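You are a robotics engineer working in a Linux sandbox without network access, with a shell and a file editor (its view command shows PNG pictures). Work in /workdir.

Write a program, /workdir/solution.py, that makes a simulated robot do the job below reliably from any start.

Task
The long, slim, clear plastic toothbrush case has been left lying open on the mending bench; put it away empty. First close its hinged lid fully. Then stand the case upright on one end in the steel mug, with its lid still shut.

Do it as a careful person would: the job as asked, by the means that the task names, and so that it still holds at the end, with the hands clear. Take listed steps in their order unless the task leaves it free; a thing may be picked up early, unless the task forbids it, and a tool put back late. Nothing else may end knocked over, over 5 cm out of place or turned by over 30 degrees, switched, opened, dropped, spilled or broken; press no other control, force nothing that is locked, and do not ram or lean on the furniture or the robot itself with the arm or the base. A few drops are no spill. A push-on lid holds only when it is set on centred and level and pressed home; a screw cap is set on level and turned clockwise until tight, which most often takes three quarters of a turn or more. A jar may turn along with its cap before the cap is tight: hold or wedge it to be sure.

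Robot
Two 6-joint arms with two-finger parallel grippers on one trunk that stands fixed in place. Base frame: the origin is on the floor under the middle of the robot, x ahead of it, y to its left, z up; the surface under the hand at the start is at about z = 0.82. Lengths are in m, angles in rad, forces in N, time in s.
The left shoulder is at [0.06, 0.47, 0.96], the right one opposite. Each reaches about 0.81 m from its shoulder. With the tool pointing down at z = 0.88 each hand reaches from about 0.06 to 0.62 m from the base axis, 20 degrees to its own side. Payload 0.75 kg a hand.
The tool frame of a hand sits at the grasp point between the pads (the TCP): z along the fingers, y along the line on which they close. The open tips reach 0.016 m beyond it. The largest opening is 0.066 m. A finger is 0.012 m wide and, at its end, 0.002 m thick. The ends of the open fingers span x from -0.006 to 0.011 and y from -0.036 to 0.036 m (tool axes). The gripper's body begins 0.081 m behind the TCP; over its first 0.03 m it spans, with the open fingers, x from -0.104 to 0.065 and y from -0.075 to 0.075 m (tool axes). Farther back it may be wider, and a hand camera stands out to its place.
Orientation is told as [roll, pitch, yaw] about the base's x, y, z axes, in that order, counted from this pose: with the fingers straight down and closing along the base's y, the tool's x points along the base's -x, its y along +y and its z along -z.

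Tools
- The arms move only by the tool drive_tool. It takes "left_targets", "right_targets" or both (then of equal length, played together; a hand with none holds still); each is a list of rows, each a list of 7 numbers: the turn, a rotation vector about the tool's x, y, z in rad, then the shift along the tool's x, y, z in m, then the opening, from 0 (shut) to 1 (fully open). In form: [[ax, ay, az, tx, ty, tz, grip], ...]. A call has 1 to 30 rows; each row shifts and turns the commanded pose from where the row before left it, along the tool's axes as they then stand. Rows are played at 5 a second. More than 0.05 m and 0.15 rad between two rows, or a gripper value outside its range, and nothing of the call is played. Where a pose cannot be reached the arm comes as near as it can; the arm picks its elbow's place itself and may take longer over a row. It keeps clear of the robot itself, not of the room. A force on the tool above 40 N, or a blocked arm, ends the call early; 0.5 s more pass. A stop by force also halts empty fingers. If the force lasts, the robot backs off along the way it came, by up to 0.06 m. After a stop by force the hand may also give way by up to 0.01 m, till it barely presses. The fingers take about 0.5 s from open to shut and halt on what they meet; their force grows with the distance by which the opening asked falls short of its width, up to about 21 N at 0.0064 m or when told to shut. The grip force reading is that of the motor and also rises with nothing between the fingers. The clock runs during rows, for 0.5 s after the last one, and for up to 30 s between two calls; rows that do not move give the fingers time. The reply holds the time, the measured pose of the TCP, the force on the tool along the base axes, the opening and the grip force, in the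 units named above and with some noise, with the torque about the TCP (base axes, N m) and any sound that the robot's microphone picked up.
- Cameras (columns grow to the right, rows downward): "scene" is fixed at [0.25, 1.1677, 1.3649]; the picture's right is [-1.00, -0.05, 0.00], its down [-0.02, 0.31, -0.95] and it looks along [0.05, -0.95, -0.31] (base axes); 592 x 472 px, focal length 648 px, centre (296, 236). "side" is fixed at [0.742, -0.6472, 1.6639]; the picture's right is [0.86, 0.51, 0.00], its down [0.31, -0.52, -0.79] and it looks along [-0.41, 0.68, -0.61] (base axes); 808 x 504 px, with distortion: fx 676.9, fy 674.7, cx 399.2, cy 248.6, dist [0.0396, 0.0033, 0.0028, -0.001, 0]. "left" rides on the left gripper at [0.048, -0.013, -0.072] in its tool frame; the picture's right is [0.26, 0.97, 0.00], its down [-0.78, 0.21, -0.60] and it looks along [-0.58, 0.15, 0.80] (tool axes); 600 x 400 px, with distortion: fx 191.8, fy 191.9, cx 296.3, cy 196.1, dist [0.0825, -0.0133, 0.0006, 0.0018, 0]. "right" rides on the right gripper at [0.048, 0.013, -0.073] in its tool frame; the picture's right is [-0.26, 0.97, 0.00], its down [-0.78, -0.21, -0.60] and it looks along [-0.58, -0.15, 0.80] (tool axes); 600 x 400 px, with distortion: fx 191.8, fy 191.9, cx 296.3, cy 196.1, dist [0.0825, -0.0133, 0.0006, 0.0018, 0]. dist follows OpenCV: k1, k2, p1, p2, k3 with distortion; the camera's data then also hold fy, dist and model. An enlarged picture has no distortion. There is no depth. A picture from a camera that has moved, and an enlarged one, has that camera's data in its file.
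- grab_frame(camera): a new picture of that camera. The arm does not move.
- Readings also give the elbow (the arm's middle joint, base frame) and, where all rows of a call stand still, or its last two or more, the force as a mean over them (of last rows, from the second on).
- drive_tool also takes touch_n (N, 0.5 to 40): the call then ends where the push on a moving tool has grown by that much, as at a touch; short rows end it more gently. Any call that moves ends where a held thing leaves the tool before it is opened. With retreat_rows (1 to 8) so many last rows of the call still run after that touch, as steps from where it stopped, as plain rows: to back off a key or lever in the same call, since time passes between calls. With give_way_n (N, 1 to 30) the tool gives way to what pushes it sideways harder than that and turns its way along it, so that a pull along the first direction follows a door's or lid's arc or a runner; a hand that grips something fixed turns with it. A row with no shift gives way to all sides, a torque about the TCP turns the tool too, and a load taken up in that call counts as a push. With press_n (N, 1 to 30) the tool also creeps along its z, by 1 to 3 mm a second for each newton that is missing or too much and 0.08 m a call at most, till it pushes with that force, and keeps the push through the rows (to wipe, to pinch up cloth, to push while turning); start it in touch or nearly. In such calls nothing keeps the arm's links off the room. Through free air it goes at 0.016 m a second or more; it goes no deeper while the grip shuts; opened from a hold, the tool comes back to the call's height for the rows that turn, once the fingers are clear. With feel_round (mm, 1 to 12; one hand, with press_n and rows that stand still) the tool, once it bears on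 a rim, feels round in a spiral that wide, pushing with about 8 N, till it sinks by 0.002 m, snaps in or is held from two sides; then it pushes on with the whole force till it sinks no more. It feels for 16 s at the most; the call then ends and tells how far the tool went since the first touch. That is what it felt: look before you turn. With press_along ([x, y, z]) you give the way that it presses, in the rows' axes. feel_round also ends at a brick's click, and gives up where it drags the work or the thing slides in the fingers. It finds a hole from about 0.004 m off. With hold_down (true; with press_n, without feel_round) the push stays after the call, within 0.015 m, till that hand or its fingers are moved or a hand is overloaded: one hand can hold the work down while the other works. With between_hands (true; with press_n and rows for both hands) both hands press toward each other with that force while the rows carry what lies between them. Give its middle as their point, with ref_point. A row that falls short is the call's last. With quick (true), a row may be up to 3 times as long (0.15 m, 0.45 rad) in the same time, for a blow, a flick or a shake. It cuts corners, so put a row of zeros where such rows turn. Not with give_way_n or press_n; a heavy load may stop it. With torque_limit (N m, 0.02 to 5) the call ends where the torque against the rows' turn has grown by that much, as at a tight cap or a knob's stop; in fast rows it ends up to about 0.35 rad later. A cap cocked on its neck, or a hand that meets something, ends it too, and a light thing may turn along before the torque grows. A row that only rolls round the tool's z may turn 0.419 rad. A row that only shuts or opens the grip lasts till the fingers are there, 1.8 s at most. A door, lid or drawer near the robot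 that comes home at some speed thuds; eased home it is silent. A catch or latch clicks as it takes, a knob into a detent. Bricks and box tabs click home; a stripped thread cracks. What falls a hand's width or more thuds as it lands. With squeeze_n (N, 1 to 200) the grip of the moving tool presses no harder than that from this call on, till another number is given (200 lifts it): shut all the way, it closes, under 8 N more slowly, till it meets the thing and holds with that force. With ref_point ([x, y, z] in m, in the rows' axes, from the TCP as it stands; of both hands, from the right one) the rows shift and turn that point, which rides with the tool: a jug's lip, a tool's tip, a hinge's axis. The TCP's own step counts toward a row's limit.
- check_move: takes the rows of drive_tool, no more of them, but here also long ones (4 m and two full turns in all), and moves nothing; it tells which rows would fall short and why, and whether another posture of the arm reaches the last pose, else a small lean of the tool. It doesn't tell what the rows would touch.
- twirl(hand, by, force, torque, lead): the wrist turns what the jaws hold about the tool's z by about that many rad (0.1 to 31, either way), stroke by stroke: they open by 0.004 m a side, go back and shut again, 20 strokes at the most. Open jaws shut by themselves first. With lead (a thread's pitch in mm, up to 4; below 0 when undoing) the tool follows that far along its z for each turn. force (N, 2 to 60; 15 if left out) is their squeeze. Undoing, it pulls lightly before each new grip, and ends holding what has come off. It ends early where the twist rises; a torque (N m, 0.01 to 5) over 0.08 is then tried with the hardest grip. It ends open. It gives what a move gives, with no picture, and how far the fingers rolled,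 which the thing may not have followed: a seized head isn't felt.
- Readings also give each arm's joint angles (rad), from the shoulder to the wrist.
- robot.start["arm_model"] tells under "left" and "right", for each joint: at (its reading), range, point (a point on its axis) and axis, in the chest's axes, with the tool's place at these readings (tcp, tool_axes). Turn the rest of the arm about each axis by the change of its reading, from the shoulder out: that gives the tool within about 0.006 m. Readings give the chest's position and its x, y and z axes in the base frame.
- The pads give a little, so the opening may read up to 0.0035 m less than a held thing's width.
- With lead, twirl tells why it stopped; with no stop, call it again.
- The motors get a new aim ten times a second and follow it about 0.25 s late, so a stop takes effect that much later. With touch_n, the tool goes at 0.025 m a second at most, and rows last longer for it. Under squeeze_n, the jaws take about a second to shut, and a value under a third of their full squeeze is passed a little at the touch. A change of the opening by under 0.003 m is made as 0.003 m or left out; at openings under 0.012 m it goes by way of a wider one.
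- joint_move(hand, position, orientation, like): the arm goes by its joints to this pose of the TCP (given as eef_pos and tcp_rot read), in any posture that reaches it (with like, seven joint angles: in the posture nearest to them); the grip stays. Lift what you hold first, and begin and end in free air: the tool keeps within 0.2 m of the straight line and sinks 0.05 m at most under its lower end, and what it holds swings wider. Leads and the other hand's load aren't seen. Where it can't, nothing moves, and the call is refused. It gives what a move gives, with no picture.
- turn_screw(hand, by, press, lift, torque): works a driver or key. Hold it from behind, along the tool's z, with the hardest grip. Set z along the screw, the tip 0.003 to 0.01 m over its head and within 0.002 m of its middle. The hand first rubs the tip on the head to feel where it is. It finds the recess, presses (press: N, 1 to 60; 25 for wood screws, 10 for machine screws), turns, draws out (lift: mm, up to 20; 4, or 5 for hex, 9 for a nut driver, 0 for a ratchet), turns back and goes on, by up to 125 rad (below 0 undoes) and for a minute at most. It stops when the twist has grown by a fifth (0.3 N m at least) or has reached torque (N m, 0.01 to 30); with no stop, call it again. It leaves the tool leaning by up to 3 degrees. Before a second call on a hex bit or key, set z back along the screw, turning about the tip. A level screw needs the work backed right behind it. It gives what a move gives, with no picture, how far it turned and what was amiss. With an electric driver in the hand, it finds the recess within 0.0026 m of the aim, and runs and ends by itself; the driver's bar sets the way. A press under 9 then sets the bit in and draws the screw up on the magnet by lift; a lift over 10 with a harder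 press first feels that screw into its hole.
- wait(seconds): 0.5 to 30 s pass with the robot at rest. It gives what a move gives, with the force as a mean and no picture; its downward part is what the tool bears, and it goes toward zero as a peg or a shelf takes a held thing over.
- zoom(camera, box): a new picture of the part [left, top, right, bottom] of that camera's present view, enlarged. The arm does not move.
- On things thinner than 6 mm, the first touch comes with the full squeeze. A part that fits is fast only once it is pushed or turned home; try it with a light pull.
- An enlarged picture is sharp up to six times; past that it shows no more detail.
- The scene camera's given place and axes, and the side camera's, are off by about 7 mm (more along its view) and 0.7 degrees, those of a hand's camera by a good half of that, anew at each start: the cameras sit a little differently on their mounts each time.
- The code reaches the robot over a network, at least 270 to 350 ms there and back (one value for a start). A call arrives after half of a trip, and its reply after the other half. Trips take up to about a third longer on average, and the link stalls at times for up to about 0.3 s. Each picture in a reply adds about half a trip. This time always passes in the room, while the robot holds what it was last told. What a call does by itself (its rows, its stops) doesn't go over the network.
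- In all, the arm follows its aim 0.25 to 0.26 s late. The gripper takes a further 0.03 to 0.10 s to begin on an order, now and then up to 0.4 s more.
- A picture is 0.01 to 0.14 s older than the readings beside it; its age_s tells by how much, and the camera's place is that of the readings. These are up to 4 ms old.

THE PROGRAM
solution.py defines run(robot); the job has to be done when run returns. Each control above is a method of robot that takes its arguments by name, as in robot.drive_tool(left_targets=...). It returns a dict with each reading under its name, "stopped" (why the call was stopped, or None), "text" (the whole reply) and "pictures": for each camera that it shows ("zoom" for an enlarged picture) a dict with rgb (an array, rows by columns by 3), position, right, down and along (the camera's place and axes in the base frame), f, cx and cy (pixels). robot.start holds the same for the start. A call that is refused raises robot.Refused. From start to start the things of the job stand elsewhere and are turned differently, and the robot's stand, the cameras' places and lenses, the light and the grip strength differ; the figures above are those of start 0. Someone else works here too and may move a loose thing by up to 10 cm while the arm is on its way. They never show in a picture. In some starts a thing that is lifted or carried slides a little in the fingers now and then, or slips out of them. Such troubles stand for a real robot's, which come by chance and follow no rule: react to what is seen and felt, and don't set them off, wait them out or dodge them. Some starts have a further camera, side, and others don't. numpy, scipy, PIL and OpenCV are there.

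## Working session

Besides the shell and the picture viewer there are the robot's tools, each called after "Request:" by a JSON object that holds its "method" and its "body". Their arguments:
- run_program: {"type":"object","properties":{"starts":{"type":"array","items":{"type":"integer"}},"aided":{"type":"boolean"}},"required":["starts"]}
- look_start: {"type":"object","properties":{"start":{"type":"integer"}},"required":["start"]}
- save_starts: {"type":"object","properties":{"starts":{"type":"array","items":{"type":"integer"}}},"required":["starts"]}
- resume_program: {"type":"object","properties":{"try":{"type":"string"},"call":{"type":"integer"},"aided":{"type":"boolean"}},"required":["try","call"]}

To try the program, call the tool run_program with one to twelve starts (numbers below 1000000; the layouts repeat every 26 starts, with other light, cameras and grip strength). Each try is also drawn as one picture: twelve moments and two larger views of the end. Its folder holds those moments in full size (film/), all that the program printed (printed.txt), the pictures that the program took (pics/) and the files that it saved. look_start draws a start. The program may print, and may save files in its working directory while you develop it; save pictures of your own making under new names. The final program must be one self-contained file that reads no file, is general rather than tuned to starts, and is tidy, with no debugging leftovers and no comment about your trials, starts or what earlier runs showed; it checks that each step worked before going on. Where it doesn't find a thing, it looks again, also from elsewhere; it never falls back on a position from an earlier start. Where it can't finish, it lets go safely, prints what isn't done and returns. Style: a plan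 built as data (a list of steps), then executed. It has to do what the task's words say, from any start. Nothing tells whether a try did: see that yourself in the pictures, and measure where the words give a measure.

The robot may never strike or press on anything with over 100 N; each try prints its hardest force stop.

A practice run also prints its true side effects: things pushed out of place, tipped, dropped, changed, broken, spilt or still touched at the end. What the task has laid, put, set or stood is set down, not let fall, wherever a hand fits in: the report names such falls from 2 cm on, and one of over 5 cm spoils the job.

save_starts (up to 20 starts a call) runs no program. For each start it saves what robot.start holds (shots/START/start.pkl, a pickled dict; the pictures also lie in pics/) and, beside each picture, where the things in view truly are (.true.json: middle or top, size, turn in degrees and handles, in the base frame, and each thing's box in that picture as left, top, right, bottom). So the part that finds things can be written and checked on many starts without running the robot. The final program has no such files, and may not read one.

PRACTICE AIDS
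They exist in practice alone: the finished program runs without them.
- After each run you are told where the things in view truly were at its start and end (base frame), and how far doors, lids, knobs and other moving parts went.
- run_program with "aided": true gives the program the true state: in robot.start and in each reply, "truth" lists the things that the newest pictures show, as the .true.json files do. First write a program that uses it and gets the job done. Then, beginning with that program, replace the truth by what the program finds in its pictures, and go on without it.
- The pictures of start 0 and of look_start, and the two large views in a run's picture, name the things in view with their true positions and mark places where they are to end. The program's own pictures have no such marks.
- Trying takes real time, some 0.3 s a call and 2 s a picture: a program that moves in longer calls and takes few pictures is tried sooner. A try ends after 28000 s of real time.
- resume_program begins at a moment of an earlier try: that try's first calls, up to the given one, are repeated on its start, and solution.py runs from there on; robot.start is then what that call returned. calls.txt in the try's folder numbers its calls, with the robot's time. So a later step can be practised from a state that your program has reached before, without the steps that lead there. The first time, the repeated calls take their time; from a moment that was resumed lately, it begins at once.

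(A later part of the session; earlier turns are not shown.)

Request:
{"method": "run_program", "body": {"starts": [1,3,4,5,6,7,8,10], "aided": true}}

```text
start 1: the program ran to its end; ended at 513 s after 361 calls; force stops 0; side effects: none; picture: runs/013_start1/film.png
truly, at the start (base frame, m): travel case lid middle [0.371, -0.033, 0.856], turned to 110.0 degrees (shut 0.0, open 110.0); toothbrush travel case middle [0.403, -0.027, 0.831], turned 100.0 degrees; steel mug middle [0.369, 0.304, 0.864], turned 29.0 degrees; toothbrush middle [0.308, -0.3, 0.828], turned 90.0 degrees; thread tension dial middle [0.689, 0.155, 1.058], turned to 90.0 degrees (shut 0.0, open 180.0); denim patch middle [0.604, 0.227, 0.821], its own corners [[0.558, 0.289, 0.821], [0.563, 0.169, 0.822], [0.647, 0.166, 0.821], [0.642, 0.286, 0.821]], 100% lying open; sewing start button middle [0.697, 0.148, 1.01], slid to -0.0 (shut 0.0, open 0.003); stitch length dial middle [0.684, -0.125, 1.053], turned to 60.0 degrees (shut 0.0, open 180.0); bobbin middle [0.575, 0.36, 0.826], turned 90.0 degrees; notions tray middle [0.595, -0.13, 0.83], turned -90.0 degrees; spare bobbin middle [0.572, 0.4, 0.826], turned 90.0 degrees; striped hem sample middle [0.603, 0.027, 0.821], its own corners [[0.57, 0.097, 0.822], [0.561, -0.032, 0.822], [0.634, -0.043, 0.821], [0.643, 0.087, 0.821]], 100% lying open; thimble middle [0.563, -0.27, 0.831], turned 90.0 degrees; sewing machine power switch middle [0.687, -0.118, 0.92], slid to 0.0 (shut 0.0, open 0.014)
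truly, at the end (base frame, m): travel case lid middle [0.438, -0.114, 0.824], turned to -0.0 degrees (shut 0.0, open 110.0); toothbrush travel case middle [0.438, -0.114, 0.844], turned 86.0 degrees; steel mug middle [0.369, 0.304, 0.864], turned 29.0 degrees; striped hem sample middle [0.603, 0.027, 0.821], its own corners [[0.57, 0.097, 0.822], [0.561, -0.032, 0.822], [0.634, -0.043, 0.821], [0.643, 0.087, 0.821]], 100% lying open; notions tray middle [0.595, -0.13, 0.83], turned -90.0 degrees; toothbrush middle [0.308, -0.3, 0.828], turned 90.0 degrees; sewing machine power switch middle [0.687, -0.118, 0.92], slid to 0.0 (shut 0.0, open 0.014); stitch length dial middle [0.684, -0.125, 1.053], turned to 60.0 degrees (shut 0.0, open 180.0); thimble middle [0.563, -0.27, 0.831], turned 90.0 degrees; brass button middle [0.59, -0.25, 0.824], turned 90.0 degrees; coat button middle [0.63, -0.225, 0.822], turned 90.0 degrees; sewing start button middle [0.697, 0.148, 1.01], slid to -0.0 (shut 0.0, open 0.003); denim patch middle [0.604, 0.227, 0.821], its own corners [[0.558, 0.289, 0.821], [0.563, 0.169, 0.822], [0.647, 0.166, 0.821], [0.642, 0.286, 0.821]], 100% lying open; thread tension dial middle [0.689, 0.155, 1.058], turned to 90.0 degrees (shut 0.0, open 180.0); sewing machine middle [0.755, 0.02, 0.968], turned -90.0 degrees; needle bar middle [0.726, 0.142, 0.959], slid to 0.0 (shut 0.0, open 0.01)
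truly, parts that move: travel case lid turns from 0 (shut) to 110 (open) degrees: 110 at the start, -0 to 110 on the way, -0 at the end; thread tension dial turns from 0 (shut) to 180 (open) degrees: 90 at the start, 90 to 90 on the way, 90 at the end; sewing start button slides from 0 (shut) to 3 (open) mm: -0 at the start, -0 to -0 on the way, -0 at the end; stitch length dial turns from 0 (shut) to 180 (open) degrees: 60 at the start, 60 to 60 on the way, 60 at the end; sewing machine power switch slides from 0 (shut) to 14 (open) mm: 0 at the start, 0 to 0 on the way, 0 at the end; ultrasonic start button slides from 0 (shut) to 3 (open) mm: -0 at the start, -0 to -0 on the way, -0 at the end; sewing hand wheel turns from 0 (shut) to 360 (open) degrees: -0 at the start, -0 to -0 on the way, -0 at the end; needle bar slides from 0 (shut) to 10 (open) mm: 0 at the start, 0 to 0 on the way, 0 at the end
take: stopped in row 4 (left hand): the held thing left the tool; the commanded pose is now the measured one
lower: the case did not reach the mug's floor
lower: the case did not reach the mug's floor
lower: the case did not reach the mug's floor
recheck: the case will not go in, held as it is
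lower: the case did not reach the mug's floor
lower: the case did not reach the mug's floor
lower: the case did not reach the mug's floor
recheck: the case will not go in, held as it is
lower: the case did not reach the mug's floor
lower: the case did not reach the mug's floor
lower: the case did not reach the mug's floor
recheck: the case will not go in, held as it is
lower: the case did not reach the mug's floor
Not done: lower the case into the mug; let go of the case; see that the case stands in the mug.

start 3: the program ran to its end; ended at 315 s after 138 calls; force stops 0; side effects: none; picture: runs/013_start3/film.png
truly, at the start (base frame, m): travel case lid middle [0.401, 0.04, 0.856], turned to 110.0 degrees (shut 0.0, open 110.0); toothbrush travel case middle [0.411, 0.009, 0.831], turned 18.0 degrees; steel mug middle [0.433, 0.329, 0.864], turned 24.0 degrees; toothbrush middle [0.42, -0.246, 0.828], turned 90.0 degrees; bobbin middle [0.575, 0.26, 0.826], turned 90.0 degrees; spare bobbin middle [0.572, 0.3, 0.826], turned 90.0 degrees; thread spool middle [0.575, 0.37, 0.845], turned 90.0 degrees; denim patch middle [0.603, 0.127, 0.821], its own corners [[0.558, 0.189, 0.821], [0.563, 0.069, 0.822], [0.647, 0.066, 0.821], [0.642, 0.186, 0.821]], 100% lying open; thread tension dial middle [0.689, 0.055, 1.058], turned to 90.0 degrees (shut 0.0, open 180.0); striped hem sample middle [0.603, -0.073, 0.821], its own corners [[0.57, -0.003, 0.822], [0.561, -0.132, 0.822], [0.634, -0.143, 0.821], [0.643, -0.013, 0.821]], 100% lying open; sewing start button middle [0.697, 0.048, 1.01], slid to -0.0 (shut 0.0, open 0.003); bobbin winder switch middle [0.642, 0.337, 0.872], slid to 0.0 (shut 0.0, open 0.014); thread spool middle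 [0.575, 0.42, 0.845], turned 90.0 degrees; stitch length dial middle [0.684, -0.225, 1.053], turned to 60.0 degrees (shut 0.0, open 180.0); notions tray middle [0.595, -0.23, 0.83], turned -90.0 degrees
truly, at the end (base frame, m): travel case lid middle [0.329, -0.044, 0.862], turned to 70.7 degrees (shut 0.0, open 110.0); toothbrush travel case middle [0.335, -0.064, 0.831], turned 17.0 degrees; steel mug middle [0.433, 0.329, 0.864], turned 24.0 degrees; toothbrush middle [0.42, -0.246, 0.828], turned 90.0 degrees; striped hem sample middle [0.603, -0.073, 0.821], its own corners [[0.57, -0.003, 0.822], [0.561, -0.132, 0.822], [0.634, -0.143, 0.821], [0.643, -0.013, 0.821]], 100% lying open; notions tray middle [0.595, -0.23, 0.83], turned -90.0 degrees; denim patch middle [0.603, 0.127, 0.821], its own corners [[0.558, 0.189, 0.821], [0.563, 0.069, 0.822], [0.647, 0.066, 0.821], [0.642, 0.186, 0.821]], 100% lying open; sewing machine power switch middle [0.688, -0.218, 0.92], slid to 0.0 (shut 0.0, open 0.014); stitch length dial middle [0.684, -0.225, 1.053], turned to 60.0 degrees (shut 0.0, open 180.0); sewing start button middle [0.697, 0.048, 1.01], slid to -0.0 (shut 0.0, open 0.003); thread tension dial middle [0.689, 0.055, 1.058], turned to 90.0 degrees (shut 0.0, open 180.0); thimble middle [0.563, -0.37, 0.831], turned 90.0 degrees; brass button middle [0.59, -0.35, 0.824], turned 90.0 degrees; coat button middle [0.63, -0.325, 0.822], turned 90.0 degrees; needle bar middle [0.726, 0.043, 0.959], slid to 0.0 (shut 0.0, open 0.01)
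truly, parts that move: travel case lid turns from 0 (shut) to 110 (open) degrees: 110 at the start, 69.9 to 110 on the way, 70.7 at the end; thread tension dial turns from 0 (shut) to 180 (open) degrees: 90 at the start, 90 to 90 on the way, 90 at the end; sewing start button slides from 0 (shut) to 3 (open) mm: -0 at the start, -0 to -0 on the way, -0 at the end; bobbin winder switch slides from 0 (shut) to 14 (open) mm: 0 at the start, 0 to 0 on the way, 0 at the end; stitch length dial turns from 0 (shut) to 180 (open) degrees: 60 at the start, 60 to 60 on the way, 60 at the end; needle bar slides from 0 (shut) to 10 (open) mm: 0 at the start, 0 to 0 on the way, 0 at the end; sewing machine power switch slides from 0 (shut) to 14 (open) mm: 0 at the start, 0 to 0 on the way, 0 at the end; presser foot lever slides from 0 (shut) to 14 (open) mm: 0 at the start, 0 to 0 on the way, 0 at the end
locate: the case is not where it was
locate: the case is not where it was
fold: the fingers did not close on the case
locate: the case is not where it was
locate: the case is not where it was
locate: the case is not where it was
fold: no arm can close the lid
fold: no arm can close the lid
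fold: no arm can close the lid
fold: no arm can close the lid
fold: no arm can close the lid
fold: no arm can close the lid
fold: no arm can close the lid
fold: no arm can close the lid
Not done: fold the lid forward; lay the lid down; press the lid home; bring the case within reach of the mug; take the case; see where the mug is now; turn the case upright; bring the case over the mug; lower the case into the mug; let go of the case; see that the case stands in the mug.

start 4: the program ran to its end; ended at 266 s after 184 calls; force stops 0; side effects: steel mug was pushed out of place; picture: runs/013_start4/film.png
truly, at the start (base frame, m): travel case lid middle [0.324, -0.076, 0.856], turned to 110.0 degrees (shut 0.0, open 110.0); toothbrush travel case middle [0.356, -0.085, 0.831], turned 75.0 degrees; steel mug middle [0.337, 0.238, 0.864], turned -82.0 degrees; toothbrush middle [0.42, -0.235, 0.828], turned 90.0 degrees; stitch length dial middle [0.684, -0.225, 1.053], turned to 60.0 degrees (shut 0.0, open 180.0); thread tension dial middle [0.689, 0.055, 1.058], turned to 90.0 degrees (shut 0.0, open 180.0); notions tray middle [0.595, -0.23, 0.83], turned -90.0 degrees; sewing start button middle [0.697, 0.048, 1.01], slid to -0.0 (shut 0.0, open 0.003); denim patch middle [0.603, 0.127, 0.821], its own corners [[0.558, 0.189, 0.821], [0.563, 0.069, 0.822], [0.647, 0.066, 0.821], [0.642, 0.186, 0.821]], 100% lying open; thimble middle [0.563, -0.37, 0.831], turned 90.0 degrees; sewing machine power switch middle [0.688, -0.218, 0.92], slid to 0.0 (shut 0.0, open 0.014); bobbin middle [0.575, 0.26, 0.826], turned 90.0 degrees; striped hem sample middle [0.603, -0.073, 0.821], its own corners [[0.57, -0.003, 0.822], [0.561, -0.132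, 0.822], [0.634, -0.143, 0.821], [0.643, -0.013, 0.821]], 100% lying open
truly, at the end (base frame, m): travel case lid middle [0.378, 0.202, 0.921], turned to 0.0 degrees (shut 0.0, open 110.0); toothbrush travel case middle [0.398, 0.205, 0.921], turned 150.0 degrees; steel mug middle [0.367, 0.218, 0.864], turned -27.0 degrees; toothbrush middle [0.42, -0.235, 0.828], turned 90.0 degrees
truly, parts that move: travel case lid turns from 0 (shut) to 110 (open) degrees: 110 at the start, -0 to 110 on the way, 0 at the end; stitch length dial turns from 0 (shut) to 180 (open) degrees: 60 at the start, 60 to 60 on the way, 60 at the end; thread tension dial turns from 0 (shut) to 180 (open) degrees: 90 at the start, 90 to 90 on the way, 90 at the end; sewing start button slides from 0 (shut) to 3 (open) mm: -0 at the start, -0 to -0 on the way, -0 at the end; sewing machine power switch slides from 0 (shut) to 14 (open) mm: 0 at the start, 0 to 0 on the way, 0 at the end; needle bar slides from 0 (shut) to 10 (open) mm: 0 at the start, 0 to 0 on the way, 0 at the end; presser foot lever slides from 0 (shut) to 14 (open) mm: 0 at the start, 0 to 0 on the way, 0 at the end; bobbin winder switch slides from 0 (shut) to 14 (open) mm: 0 at the start, 0 to 0 on the way, 0 at the end
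lower: the mug is not where it was
lower: the case did not reach the mug's floor
lower: the case did not reach the mug's floor
recheck: the case will not go in, held as it is
Done: the case is shut and stands in the mug.

start 5: the program ran to its end; ended at 164 s after 106 calls; force stops 0; side effects: none; picture: runs/013_start5/film.png
truly, at the start (base frame, m): travel case lid middle [0.417, 0.032, 0.856], turned to 110.0 degrees (shut 0.0, open 110.0); toothbrush travel case middle [0.426, 0.063, 0.831], turned 165.0 degrees; steel mug middle [0.469, 0.193, 0.864], turned -66.0 degrees; toothbrush middle [0.42, -0.234, 0.828], turned 90.0 degrees; bobbin middle [0.575, 0.31, 0.826], turned 90.0 degrees; spare bobbin middle [0.572, 0.35, 0.826], turned 90.0 degrees; thread tension dial middle [0.689, 0.105, 1.058], turned to 90.0 degrees (shut 0.0, open 180.0); thread spool middle [0.575, 0.42, 0.845], turned 90.0 degrees; denim patch middle [0.603, 0.177, 0.821], its own corners [[0.558, 0.239, 0.821], [0.563, 0.119, 0.822], [0.647, 0.116, 0.821], [0.642, 0.236, 0.821]], 100% lying open; sewing start button middle [0.697, 0.098, 1.01], slid to -0.0 (shut 0.0, open 0.003); bobbin winder switch middle [0.642, 0.387, 0.872], slid to 0.0 (shut 0.0, open 0.014); thread spool middle [0.575, 0.47, 0.845], turned 90.0 degrees; stitch length dial middle [0.684, -0.175, 1.053], turned to 60.0 degrees (shut 0.0, open 180.0); striped hem sample middle [0.603, -0.023, 0.821], its own corners [[0.57, 0.047, 0.822], [0.561, -0.082, 0.822], [0.634, -0.093, 0.821], [0.643, 0.037, 0.821]], 100% lying open; winder chuck middle [0.695, 0.34, 0.869], turned to 0.0 degrees (shut 0.0, open 360.0); notions tray middle [0.595, -0.18, 0.83], turned -90.0 degrees
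truly, at the end (base frame, m): travel case lid middle [0.465, 0.169, 0.921], turned to 0.0 degrees (shut 0.0, open 110.0); toothbrush travel case middle [0.485, 0.169, 0.921], turned -88.0 degrees; steel mug middle [0.469, 0.192, 0.864], turned -69.0 degrees; toothbrush middle [0.42, -0.234, 0.828], turned 90.0 degrees
truly, parts that move: travel case lid turns from 0 (shut) to 110 (open) degrees: 110 at the start, -0 to 110 on the way, 0 at the end; thread tension dial turns from 0 (shut) to 180 (open) degrees: 90 at the start, 90 to 90 on the way, 90 at the end; sewing start button slides from 0 (shut) to 3 (open) mm: -0 at the start, -0 to -0 on the way, -0 at the end; bobbin winder switch slides from 0 (shut) to 14 (open) mm: 0 at the start, 0 to 0 on the way, 0 at the end; stitch length dial turns from 0 (shut) to 180 (open) degrees: 60 at the start, 60 to 60 on the way, 60 at the end; winder chuck turns from 0 (shut) to 360 (open) degrees: 0 at the start, 0 to 0 on the way, 0 at the end; needle bar slides from 0 (shut) to 10 (open) mm: 0 at the start, 0 to 0 on the way, 0 at the end; presser foot lever slides from 0 (shut) to 14 (open) mm: 0 at the start, 0 to 0 on the way, 0 at the end
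Done: the case is shut and stands in the mug.

start 6: the program ran to its end; ended at 179 s after 113 calls; force stops 0; side effects: none; picture: runs/013_start6/film.png
truly, at the start (base frame, m): travel case lid middle [0.445, -0.046, 0.856], turned to 110.0 degrees (shut 0.0, open 110.0); toothbrush travel case middle [0.438, -0.078, 0.831], turned -13.0 degrees; steel mug middle [0.475, 0.122, 0.864], turned 144.0 degrees; toothbrush middle [0.42, -0.386, 0.828], turned 90.0 degrees; thread tension dial middle [0.689, 0.105, 1.058], turned to 90.0 degrees (shut 0.0, open 180.0); stitch length dial middle [0.684, -0.175, 1.053], turned to 60.0 degrees (shut 0.0, open 180.0); sewing start button middle [0.697, 0.098, 1.01], slid to -0.0 (shut 0.0, open 0.003); notions tray middle [0.595, -0.18, 0.83], turned -90.0 degrees; striped hem sample middle [0.603, -0.023, 0.821], its own corners [[0.57, 0.047, 0.822], [0.561, -0.082, 0.822], [0.634, -0.093, 0.821], [0.643, 0.037, 0.821]], 100% lying open; denim patch middle [0.604, 0.177, 0.821], its own corners [[0.558, 0.239, 0.821], [0.563, 0.119, 0.822], [0.647, 0.116, 0.821], [0.642, 0.236, 0.821]], 100% lying open; thimble middle [0.563, -0.32, 0.831], turned 90.0 degrees
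truly, at the end (base frame, m): travel case lid middle [0.439, 0.135, 0.921], turned to 0.0 degrees (shut 0.0, open 110.0); toothbrush travel case middle [0.459, 0.134, 0.921], turned 145.0 degrees; steel mug middle [0.475, 0.122, 0.864], turned 144.0 degrees; toothbrush middle [0.42, -0.386, 0.828], turned 90.0 degrees
truly, parts that move: travel case lid turns from 0 (shut) to 110 (open) degrees: 110 at the start, -0 to 110 on the way, 0 at the end; thread tension dial turns from 0 (shut) to 180 (open) degrees: 90 at the start, 90 to 90 on the way, 90 at the end; stitch length dial turns from 0 (shut) to 180 (open) degrees: 60 at the start, 60 to 60 on the way, 60 at the end; sewing start button slides from 0 (shut) to 3 (open) mm: -0 at the start, -0 to -0 on the way, -0 at the end; needle bar slides from 0 (shut) to 10 (open) mm: 0 at the start, 0 to 0 on the way, 0 at the end; presser foot lever slides from 0 (shut) to 14 (open) mm: 0 at the start, 0 to 0 on the way, 0 at the end; sewing machine power switch slides from 0 (shut) to 14 (open) mm: 0 at the start, 0 to 0 on the way, 0 at the end; ultrasonic start button slides from 0 (shut) to 3 (open) mm: -0 at the start, -0 to -0 on the way, -0 at the end
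fold: the case is not where it was
Done: the case is shut and stands in the mug.

start 7: the program ran to its end; ended at 180 s after 114 calls; force stops 0; side effects: none; picture: runs/013_start7/film.png
truly, at the start (base frame, m): travel case lid middle [0.445, 0.045, 0.856], turned to 110.0 degrees (shut 0.0, open 110.0); toothbrush travel case middle [0.424, 0.07, 0.831], turned -139.0 degrees; steel mug middle [0.486, 0.32, 0.864], turned -54.0 degrees; toothbrush middle [0.42, -0.215, 0.828], turned 90.0 degrees; stitch length dial middle [0.684, -0.125, 1.053], turned to 60.0 degrees (shut 0.0, open 180.0); notions tray middle [0.595, -0.13, 0.83], turned -90.0 degrees; striped hem sample middle [0.603, 0.027, 0.821], its own corners [[0.57, 0.097, 0.822], [0.561, -0.032, 0.822], [0.634, -0.043, 0.821], [0.643, 0.087, 0.821]], 100% lying open; thread tension dial middle [0.689, 0.155, 1.058], turned to 90.0 degrees (shut 0.0, open 180.0); thimble middle [0.563, -0.27, 0.831], turned 90.0 degrees; sewing machine power switch middle [0.687, -0.118, 0.92], slid to 0.0 (shut 0.0, open 0.014)
truly, at the end (base frame, m): travel case lid middle [0.496, 0.315, 0.921], turned to 0.0 degrees (shut 0.0, open 110.0); toothbrush travel case middle [0.503, 0.296, 0.921], turned 119.0 degrees; steel mug middle [0.486, 0.32, 0.864], turned -54.0 degrees; toothbrush middle [0.42, -0.215, 0.828], turned 90.0 degrees
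truly, parts that move: travel case lid turns from 0 (shut) to 110 (open) degrees: 110 at the start, -0 to 110 on the way, 0 at the end; stitch length dial turns from 0 (shut) to 180 (open) degrees: 60 at the start, 60 to 60 on the way, 60 at the end; thread tension dial turns from 0 (shut) to 180 (open) degrees: 90 at the start, 90 to 90 on the way, 90 at the end; sewing machine power switch slides from 0 (shut) to 14 (open) mm: 0 at the start, 0 to 0 on the way, 0 at the end; sewing start button slides from 0 (shut) to 3 (open) mm: -0 at the start, -0 to -0 on the way, -0 at the end; needle bar slides from 0 (shut) to 10 (open) mm: 0 at the start, 0 to 0 on the way, 0 at the end; presser foot lever slides from 0 (shut) to 14 (open) mm: 0 at the start, 0 to 0 on the way, 0 at the end; winder chuck turns from 0 (shut) to 360 (open) degrees: 0 at the start, 0 to 0 on the way, 0 at the end
sweep: the case is not where it was
take: the case is not where it was
Done: the case is shut and stands in the mug.

start 8: the program ran to its end; ended at 143 s after 103 calls; force stops 0; side effects: none; picture: runs/013_start8/film.png
truly, at the start (base frame, m): travel case lid middle [0.417, -0.33, 0.856], turned to 110.0 degrees (shut 0.0, open 110.0); toothbrush travel case middle [0.439, -0.306, 0.831], turned 138.0 degrees; steel mug middle [0.464, 0.059, 0.864], turned 169.0 degrees; thread spool middle [0.625, 0.47, 0.845], turned 90.0 degrees; thread spool middle [0.625, 0.42, 0.845], turned 90.0 degrees; toothbrush middle [0.47, -0.542, 0.828], turned 90.0 degrees; cloth-wrapped button blank middle [0.635, 0.532, 0.828], turned 90.0 degrees; cloth-wrapped button blank middle [0.635, 0.568, 0.828], turned 90.0 degrees; bobbin winder switch middle [0.692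, 0.387, 0.872], slid to 0.0 (shut 0.0, open 0.014); thimble middle [0.613, -0.32, 0.831], turned 90.0 degrees; cloth-wrapped button blank middle [0.67, 0.532, 0.828], turned 90.0 degrees; ultrasonic start button middle [0.632, -0.47, 0.873], slid to -0.0 (shut 0.0, open 0.003); blanks tray middle [0.67, 0.55, 0.827], turned 0.0 degrees; cloth-wrapped button blank middle [0.67, 0.568, 0.828], turned 90.0 degrees; press ram middle [0.705, 0.69, 0.95], slid to -0.0 (shut 0.0, open 0.058); brass button middle [0.64, -0.3, 0.824], turned 90.0 degrees
truly, at the end (base frame, m): travel case lid middle [0.439, 0.05, 0.921], turned to 0.0 degrees (shut 0.0, open 110.0); toothbrush travel case middle [0.442, 0.07, 0.921], turned 6.0 degrees; steel mug middle [0.464, 0.059, 0.864], turned 169.0 degrees
truly, parts that move: travel case lid turns from 0 (shut) to 110 (open) degrees: 110 at the start, -0 to 110 on the way, 0 at the end; bobbin winder switch slides from 0 (shut) to 14 (open) mm: 0 at the start, 0 to 0 on the way, 0 at the end; ultrasonic start button slides from 0 (shut) to 3 (open) mm: -0 at the start, -0 to -0 on the way, -0 at the end; press ram slides from 0 (shut) to 58 (open) mm: -0 at the start, -0 to -0 on the way, -0 at the end; winder chuck turns from 0 (shut) to 360 (open) degrees: 0 at the start, 0 to 0 on the way, 0 at the end; sewing machine power switch slides from 0 (shut) to 14 (open) mm: 0 at the start, 0 to 0 on the way, 0 at the end; stitch length dial turns from 0 (shut) to 180 (open) degrees: 60 at the start, 60 to 60 on the way, 60 at the end; sewing hand wheel turns from 0 (shut) to 360 (open) degrees: -0 at the start, -0 to -0 on the way, -0 at the end
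fold: a pose is out of reach
Done: the case is shut and stands in the mug.

start 10: the program ran to its end; ended at 162 s after 110 calls; force stops 0; side effects: none; picture: runs/013_start10/film.png
truly, at the start (base frame, m): travel case lid middle [0.432, -0.174, 0.856], turned to 110.0 degrees (shut 0.0, open 110.0); toothbrush travel case middle [0.461, -0.158, 0.831], turned 119.0 degrees; steel mug middle [0.37, 0.028, 0.864], turned 52.0 degrees; stitch length dial middle [0.684, -0.225, 1.053], turned to 60.0 degrees (shut 0.0, open 180.0); thimble middle [0.563, -0.37, 0.831], turned 90.0 degrees; notions tray middle [0.595, -0.23, 0.83], turned -90.0 degrees; brass button middle [0.59, -0.35, 0.824], turned 90.0 degrees; toothbrush middle [0.42, -0.52, 0.828], turned 90.0 degrees; sewing machine power switch middle [0.687, -0.218, 0.92], slid to 0.0 (shut 0.0, open 0.014); thread tension dial middle [0.689, 0.055, 1.058], turned to 90.0 degrees (shut 0.0, open 180.0); coat button middle [0.63, -0.325, 0.822], turned 90.0 degrees; sewing start button middle [0.697, 0.048, 1.01], slid to -0.0 (shut 0.0, open 0.003); striped hem sample middle [0.603, -0.073, 0.821], its own corners [[0.57, -0.003, 0.822], [0.561, -0.132, 0.822], [0.634, -0.143, 0.821], [0.643, -0.013, 0.821]], 100% lying open; denim patch middle [0.604, 0.127, 0.821], its own corners [[0.558, 0.189, 0.821], [0.563, 0.069, 0.822], [0.647, 0.066, 0.821], [0.642, 0.186, 0.821]], 100% lying open; ultrasonic start button middle [0.582, -0.52, 0.873], slid to -0.0 (shut 0.0, open 0.003); sewing hand wheel middle [0.765, -0.299, 1.035], turned to -0.0 degrees (shut 0.0, open 360.0)
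truly, at the end (base frame, m): travel case lid middle [0.372, 0.041, 0.921], turned to 0.0 degrees (shut 0.0, open 110.0); toothbrush travel case middle [0.391, 0.05, 0.921], turned 64.0 degrees; steel mug middle [0.37, 0.028, 0.864], turned 52.0 degrees; toothbrush middle [0.42, -0.52, 0.828], turned 90.0 degrees
truly, parts that move: travel case lid turns from 0 (shut) to 110 (open) degrees: 110 at the start, -0 to 110 on the way, 0 at the end; stitch length dial turns from 0 (shut) to 180 (open) degrees: 60 at the start, 60 to 60 on the way, 60 at the end; sewing machine power switch slides from 0 (shut) to 14 (open) mm: 0 at the start, 0 to 0 on the way, 0 at the end; thread tension dial turns from 0 (shut) to 180 (open) degrees: 90 at the start, 90 to 90 on the way, 90 at the end; sewing start button slides from 0 (shut) to 3 (open) mm: -0 at the start, -0 to -0 on the way, -0 at the end; ultrasonic start button slides from 0 (shut) to 3 (open) mm: -0 at the start, -0 to -0 on the way, -0 at the end; sewing hand wheel turns from 0 (shut) to 360 (open) degrees: -0 at the start, -0 to -0 on the way, -0 at the end; needle bar slides from 0 (shut) to 10 (open) mm: 0 at the start, 0 to 0 on the way, 0 at the end
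fold: the case is not where it was
Done: the case is shut and stands in the mug.
```

```bash
cd /workdir; ls; ls runs; cat build.sh; wc -l src/*.py
```

```text
build.sh
camerr.py
chk.py
final.py
last.sh
lg.py
mont.py
old
pics
runs
shots
solution.py
src
start0
summ.py
t.py
t2.py
t3.py
t4.py
t5.py
tplan.py
tv.py
v
003_start0
004_start11
005_start11
006_start11
006_start8
007_start11
008_start11
009_start13
009_start5
009_start9
010_start11
010_start13
010_start9
011_start0
011_start12
011_start2
011_start9
012_start0
012_start12
012_start2
012_start9
013_start1
013_start10
013_start3
013_start4
013_start5
013_start6
013_start7
013_start8
cd /workdir; cat src/a_geom.py src/b_arm.py src/c_see.py src/d_plan.py src/e_job.py > final.py; cat final.py src/x_dev.py > solution.py; python -m pyflakes final.py 2>/dev/null; python -c "import ast;ast.parse(open('solution.py').read())"
  163 src/a_geom.py
   94 src/b_arm.py
  351 src/c_see.py
  272 src/d_plan.py
  368 src/e_job.py
   64 src/x_dev.py
 1312 total
```

```bash
cd /workdir; cat src/a_geom.py src/b_arm.py
```

```text
"""Close the toothbrush case and stand it in the steel mug.

The lid is pinched and folded forward while the tray bears on the bench, then
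pressed home with the fingertips. The shut case is gripped across its width,
turned upright and lowered into the mug under the eye of the hand camera.
"""
from collections import namedtuple
from contextlib import suppress
from dataclasses import dataclass, replace
from itertools import chain, product

import cv2
import numpy as np
from scipy import ndimage
from scipy.spatial.transform import Rotation

TABLE = 0.82
LENGTH, WIDTH, TRAY, LID = 0.194, 0.036, 0.022, 0.011
MUG_RADIUS, MUG_HEIGHT, MUG_DEPTH, MUG_HANDLE = 0.035, 0.088, 0.081, 0.081
TIP, JAWS = 0.016, 0.066
BACK_LIMIT = 0.61

DEG = np.pi / 180
FOLDED, LAID = 68 * DEG, 22 * DEG
UP = np.array([0.0, 0.0, 1.0])
TOOL_DOWN = np.diag([-1.0, 1.0, -1.0])


class Setback(Exception):
    """A step did not have the effect that it should have."""


# ---------------------------------------------------------------- geometry

def about(axis, angle):
    """Rotation matrices about coordinate axis 0, 1 or 2."""
    i, j = (axis + 1) % 3, (axis + 2) % 3
    matrix = np.zeros(np.shape(angle) + (3, 3))
    matrix[..., axis, axis] = 1
    matrix[..., i, i] = matrix[..., j, j] = np.cos(angle)
    matrix[..., j, i] = np.sin(angle)
    matrix[..., i, j] = -np.sin(angle)
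    return matrix


def rx(angle):
    return about(0, angle)


def ry(angle):
    return about(1, angle)


def rz(angle):
    return about(2, angle)


def turn(vector):
    return Rotation.from_rotvec(vector).as_matrix()


def wrap(angle):
    return (angle + np.pi) % (2 * np.pi) - np.pi


def norm(vectors):
    return np.linalg.norm(vectors, axis=-1)


class Pose:
    """A rigid frame, or an array of them: position p and rotation R."""

    def __init__(self, p=(0, 0, 0), R=np.eye(3)):
        self.p, self.R = np.asarray(p, float), np.asarray(R, float)

    @staticmethod
    def stack(poses):
        return Pose([pose.p for pose in poses], [pose.R for pose in poses])

    def __getitem__(self, index):
        return Pose(self.p[index], self.R[index])

    def __matmul__(self, other):
        return Pose(self.p + (self.R @ other.p[..., None])[..., 0], self.R @ other.R)

    def __add__(self, shift):
        return Pose(self.p + shift, self.R)

    def inverse(self):
        return Pose(-self.p @ self.R, self.R.T)

    def place(self, points):
        return self.p[..., None, :] + points @ np.swapaxes(self.R, -1, -2)

    def towards(self, other, step, angle=0.09):
        """Evenly spaced frames after this one, up to and with the other."""
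        swing = Rotation.from_matrix(other.R @ self.R.T).as_rotvec()
        count = int(np.ceil(max(1, norm(other.p - self.p) / step, norm(swing) / angle)))
        share = np.arange(1, count + 1)[:, None] / count
        return Pose(self.p + share * (other.p - self.p), turn(share * swing) @ self.R)


def camera_of(picture):
    return Pose(picture["position"], np.column_stack([picture[axis] for axis in ("right", "down", "along")]))


class Kinematics:
    """Closed-form kinematics of one arm, with the elbow up and the wrist bent down."""

    JOINTS = [0, 1, 3, 4, 5, 6]
    FLANGE = np.array([[0.0, 0, 1], [0, 1, 0], [-1, 0, 0]])

    def __init__(self, model, chest):
        points, at = np.array(model["point"]) + chest, model["at"]
        self.side = np.sign(model["axis"][0][2])
        self.shoulder = points[1]
        outward = rz(self.side * at[0])[:, 0]
        upper, fore = points[3] - points[1], points[5] - points[3]
        self.upper, self.fore = norm(upper), norm(fore)
        self.hand = norm(np.array(model["tcp"]) + chest - points[5])
        self.upper_zero = np.arctan2(upper[2], upper @ outward) + at[1]
        self.fore_zero = np.arctan2(fore[2], fore @ outward) + at[1] + at[3]
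        self.low, self.high = np.array(model["range"])[self.JOINTS].T + [[0.12], [-0.12]]
        self.low[4] = 0.2

    def forward(self, q):
        q = np.moveaxis(q, -1, 0)
        base = rz(self.side * q[0])
        upper = base @ ry(q[1] - self.upper_zero)
        fore = base @ ry(q[1] + q[2] - self.fore_zero)
        R = fore @ rx(self.side * q[3]) @ ry(q[4]) @ rx(self.side * q[5]) @ self.FLANGE
        wrist = self.shoulder + self.upper * upper[..., 0] + self.fore * fore[..., 0]
        return Pose(wrist + self.hand * R[..., 2], R)

    def wrist(self, pose):
        """The wrist's place as seen from the shoulder."""
        return pose.p - self.hand * pose.R[..., 2] - self.shoulder

    def inverse(self, pose):
        wrist = self.wrist(pose)
        a, b = self.upper, self.fore
        span = np.clip(norm(wrist), 0.1, a + b - 1e-4)
        yaw = np.arctan2(wrist[..., 1], wrist[..., 0])
        rise = np.arctan2(wrist[..., 2], norm(wrist[..., :2]))
        upper = rise + np.arccos((a * a + span * span - b * b) / (2 * a * span))
        fore = rise - np.arccos((b * b + span * span - a * a) / (2 * b * span))
        M = np.swapaxes(rz(yaw) @ ry(-fore), -1, -2) @ pose.R @ self.FLANGE.T
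        lift = self.upper_zero - upper
        return np.stack([self.side * yaw, lift, self.fore_zero - lift - fore,
                         self.side * np.arctan2(M[..., 1, 0], -M[..., 2, 0]),
                         np.arccos(np.clip(M[..., 0, 0], -1, 1)),
                         self.side * np.arctan2(M[..., 0, 1], M[..., 0, 2])], -1)

    def strain(self, poses, spare=0.0):
        """How near a run of poses comes to the arm's limits; infinite beyond them."""
        stretch = self.upper + self.fore - 0.008 - norm(self.wrist(poses)).max()
        if stretch < spare:
            return np.inf
        q = self.inverse(poses).reshape(-1, 6)
        room = min((q - self.low).min(), (self.high - q).min())
        if room < 5 * spare or np.abs(np.diff(q, axis=0)).max(initial=0) > 2:
            return np.inf
        return np.exp(-stretch / 0.025) + np.exp(-room / 0.25)


# ---------------------------------------------------------------- the arms

class Arm:
    """One arm. It aims past each goal by what gravity and joint friction take away."""

    def __init__(self, robot, name):
        self.robot, self.name, self.reading = robot, name, robot.start
        self.kin = Kinematics(robot.start["arm_model"][name], np.array(robot.start["chest position"]))
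        self.mount = self.pose.inverse() @ camera_of(robot.start["pictures"][name])
        self.grip, self.heard = 1.0, ""
        self.restart(self.joints)

    @property
    def joints(self):
        return np.array(self.reading[self.name + "_joint angles"])[Kinematics.JOINTS]

    @property
    def pose(self):
        angles = self.reading[self.name + "_tcp_rot"]
        return Pose(self.reading[self.name + "_eef_pos"],
                    Rotation.from_euler("xyz", angles).as_matrix() @ TOOL_DOWN)

    @property
    def target(self):
        return self.kin.forward(self.goal)

    @property
    def lag(self):
        return self.pose.p - self.target.p

    @property
    def opening(self):
        return self.reading[self.name + "_grip_width"]

    @property
    def force(self):
        return self.reading[self.name + "_contact_force"]

    def losses(self, q):
        """The joints' sag and the half width of their friction bands."""
        lever = norm(self.kin.wrist(self.kin.forward(q))[:2])
        return (np.array([0, 0.004 - 0.055 * lever, -0.0065, 0, 0, 0]),
                np.array([0.0035, 0.007 + 0.02 * lever, 0.009, 0.004, 0.005, 0.004]))

    def restart(self, aim):
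        self.aim, self.goal = aim, self.joints
        sag, band = self.losses(self.goal)
        self.slack = np.clip((aim - self.goal - sag) / band, -1, 1)

    def jump(self, pose):
        """Go by the joints, which also makes the commanded pose known exactly."""
        q = self.kin.inverse(pose)
        angles = Rotation.from_matrix(pose.R @ TOOL_DOWN).as_euler("xyz")
        self.reading = self.robot.joint_move(hand=self.name, position=pose.p.tolist(),
                                             orientation=angles.tolist(), like=np.insert(q, 2, 0).tolist())
        self.restart(q)

    def follow(self, path, **options):
        """Play a path of joint angles, one row for each."""
        rows, last = [], self.kin.forward(self.aim)
        for q in path:
            self.slack = np.clip(self.slack + (q - self.goal) / 0.002, -1, 1)
            sag, band = self.losses(q)
            self.goal, self.aim = q, q + sag + band * self.slack
            for pose in last.towards(self.kin.forward(self.aim), 0.048, 0.145):
                step, last = last.inverse() @ pose, pose
                rows.append([*Rotation.from_matrix(step.R).as_rotvec().tolist(), *step.p.tolist(), self.grip])
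        for first in range(0, len(rows), 30):
            self.reading = self.robot.drive_tool(**{self.name + "_targets": rows[first:first + 30]}, **options)
            text = self.reading["text"]
            self.heard += " ".join(line for line in text.splitlines() if line.startswith("heard"))
            if self.reading["stopped"] or "out of reach" in text:
                reason = self.reading["stopped"] or "a pose was out of reach"
                self.restart(self.joints)
                if "now the measured one" not in text:
                    self.jump(self.pose)
                raise Setback(reason)

    def line(self, *poses, step=0.02):
        """Go through these poses in straight lines."""
        legs, last = [], self.target
        for pose in poses:
            legs += list(last.towards(pose, step))
            last = pose
        legs = Pose.stack(legs)
        if not np.isfinite(self.kin.strain(legs, -0.004)):
            raise Setback("a pose is out of reach")
        self.follow(self.kin.inverse(legs))

        self.grip = opening / JAWS
        self.follow([self.goal])
```

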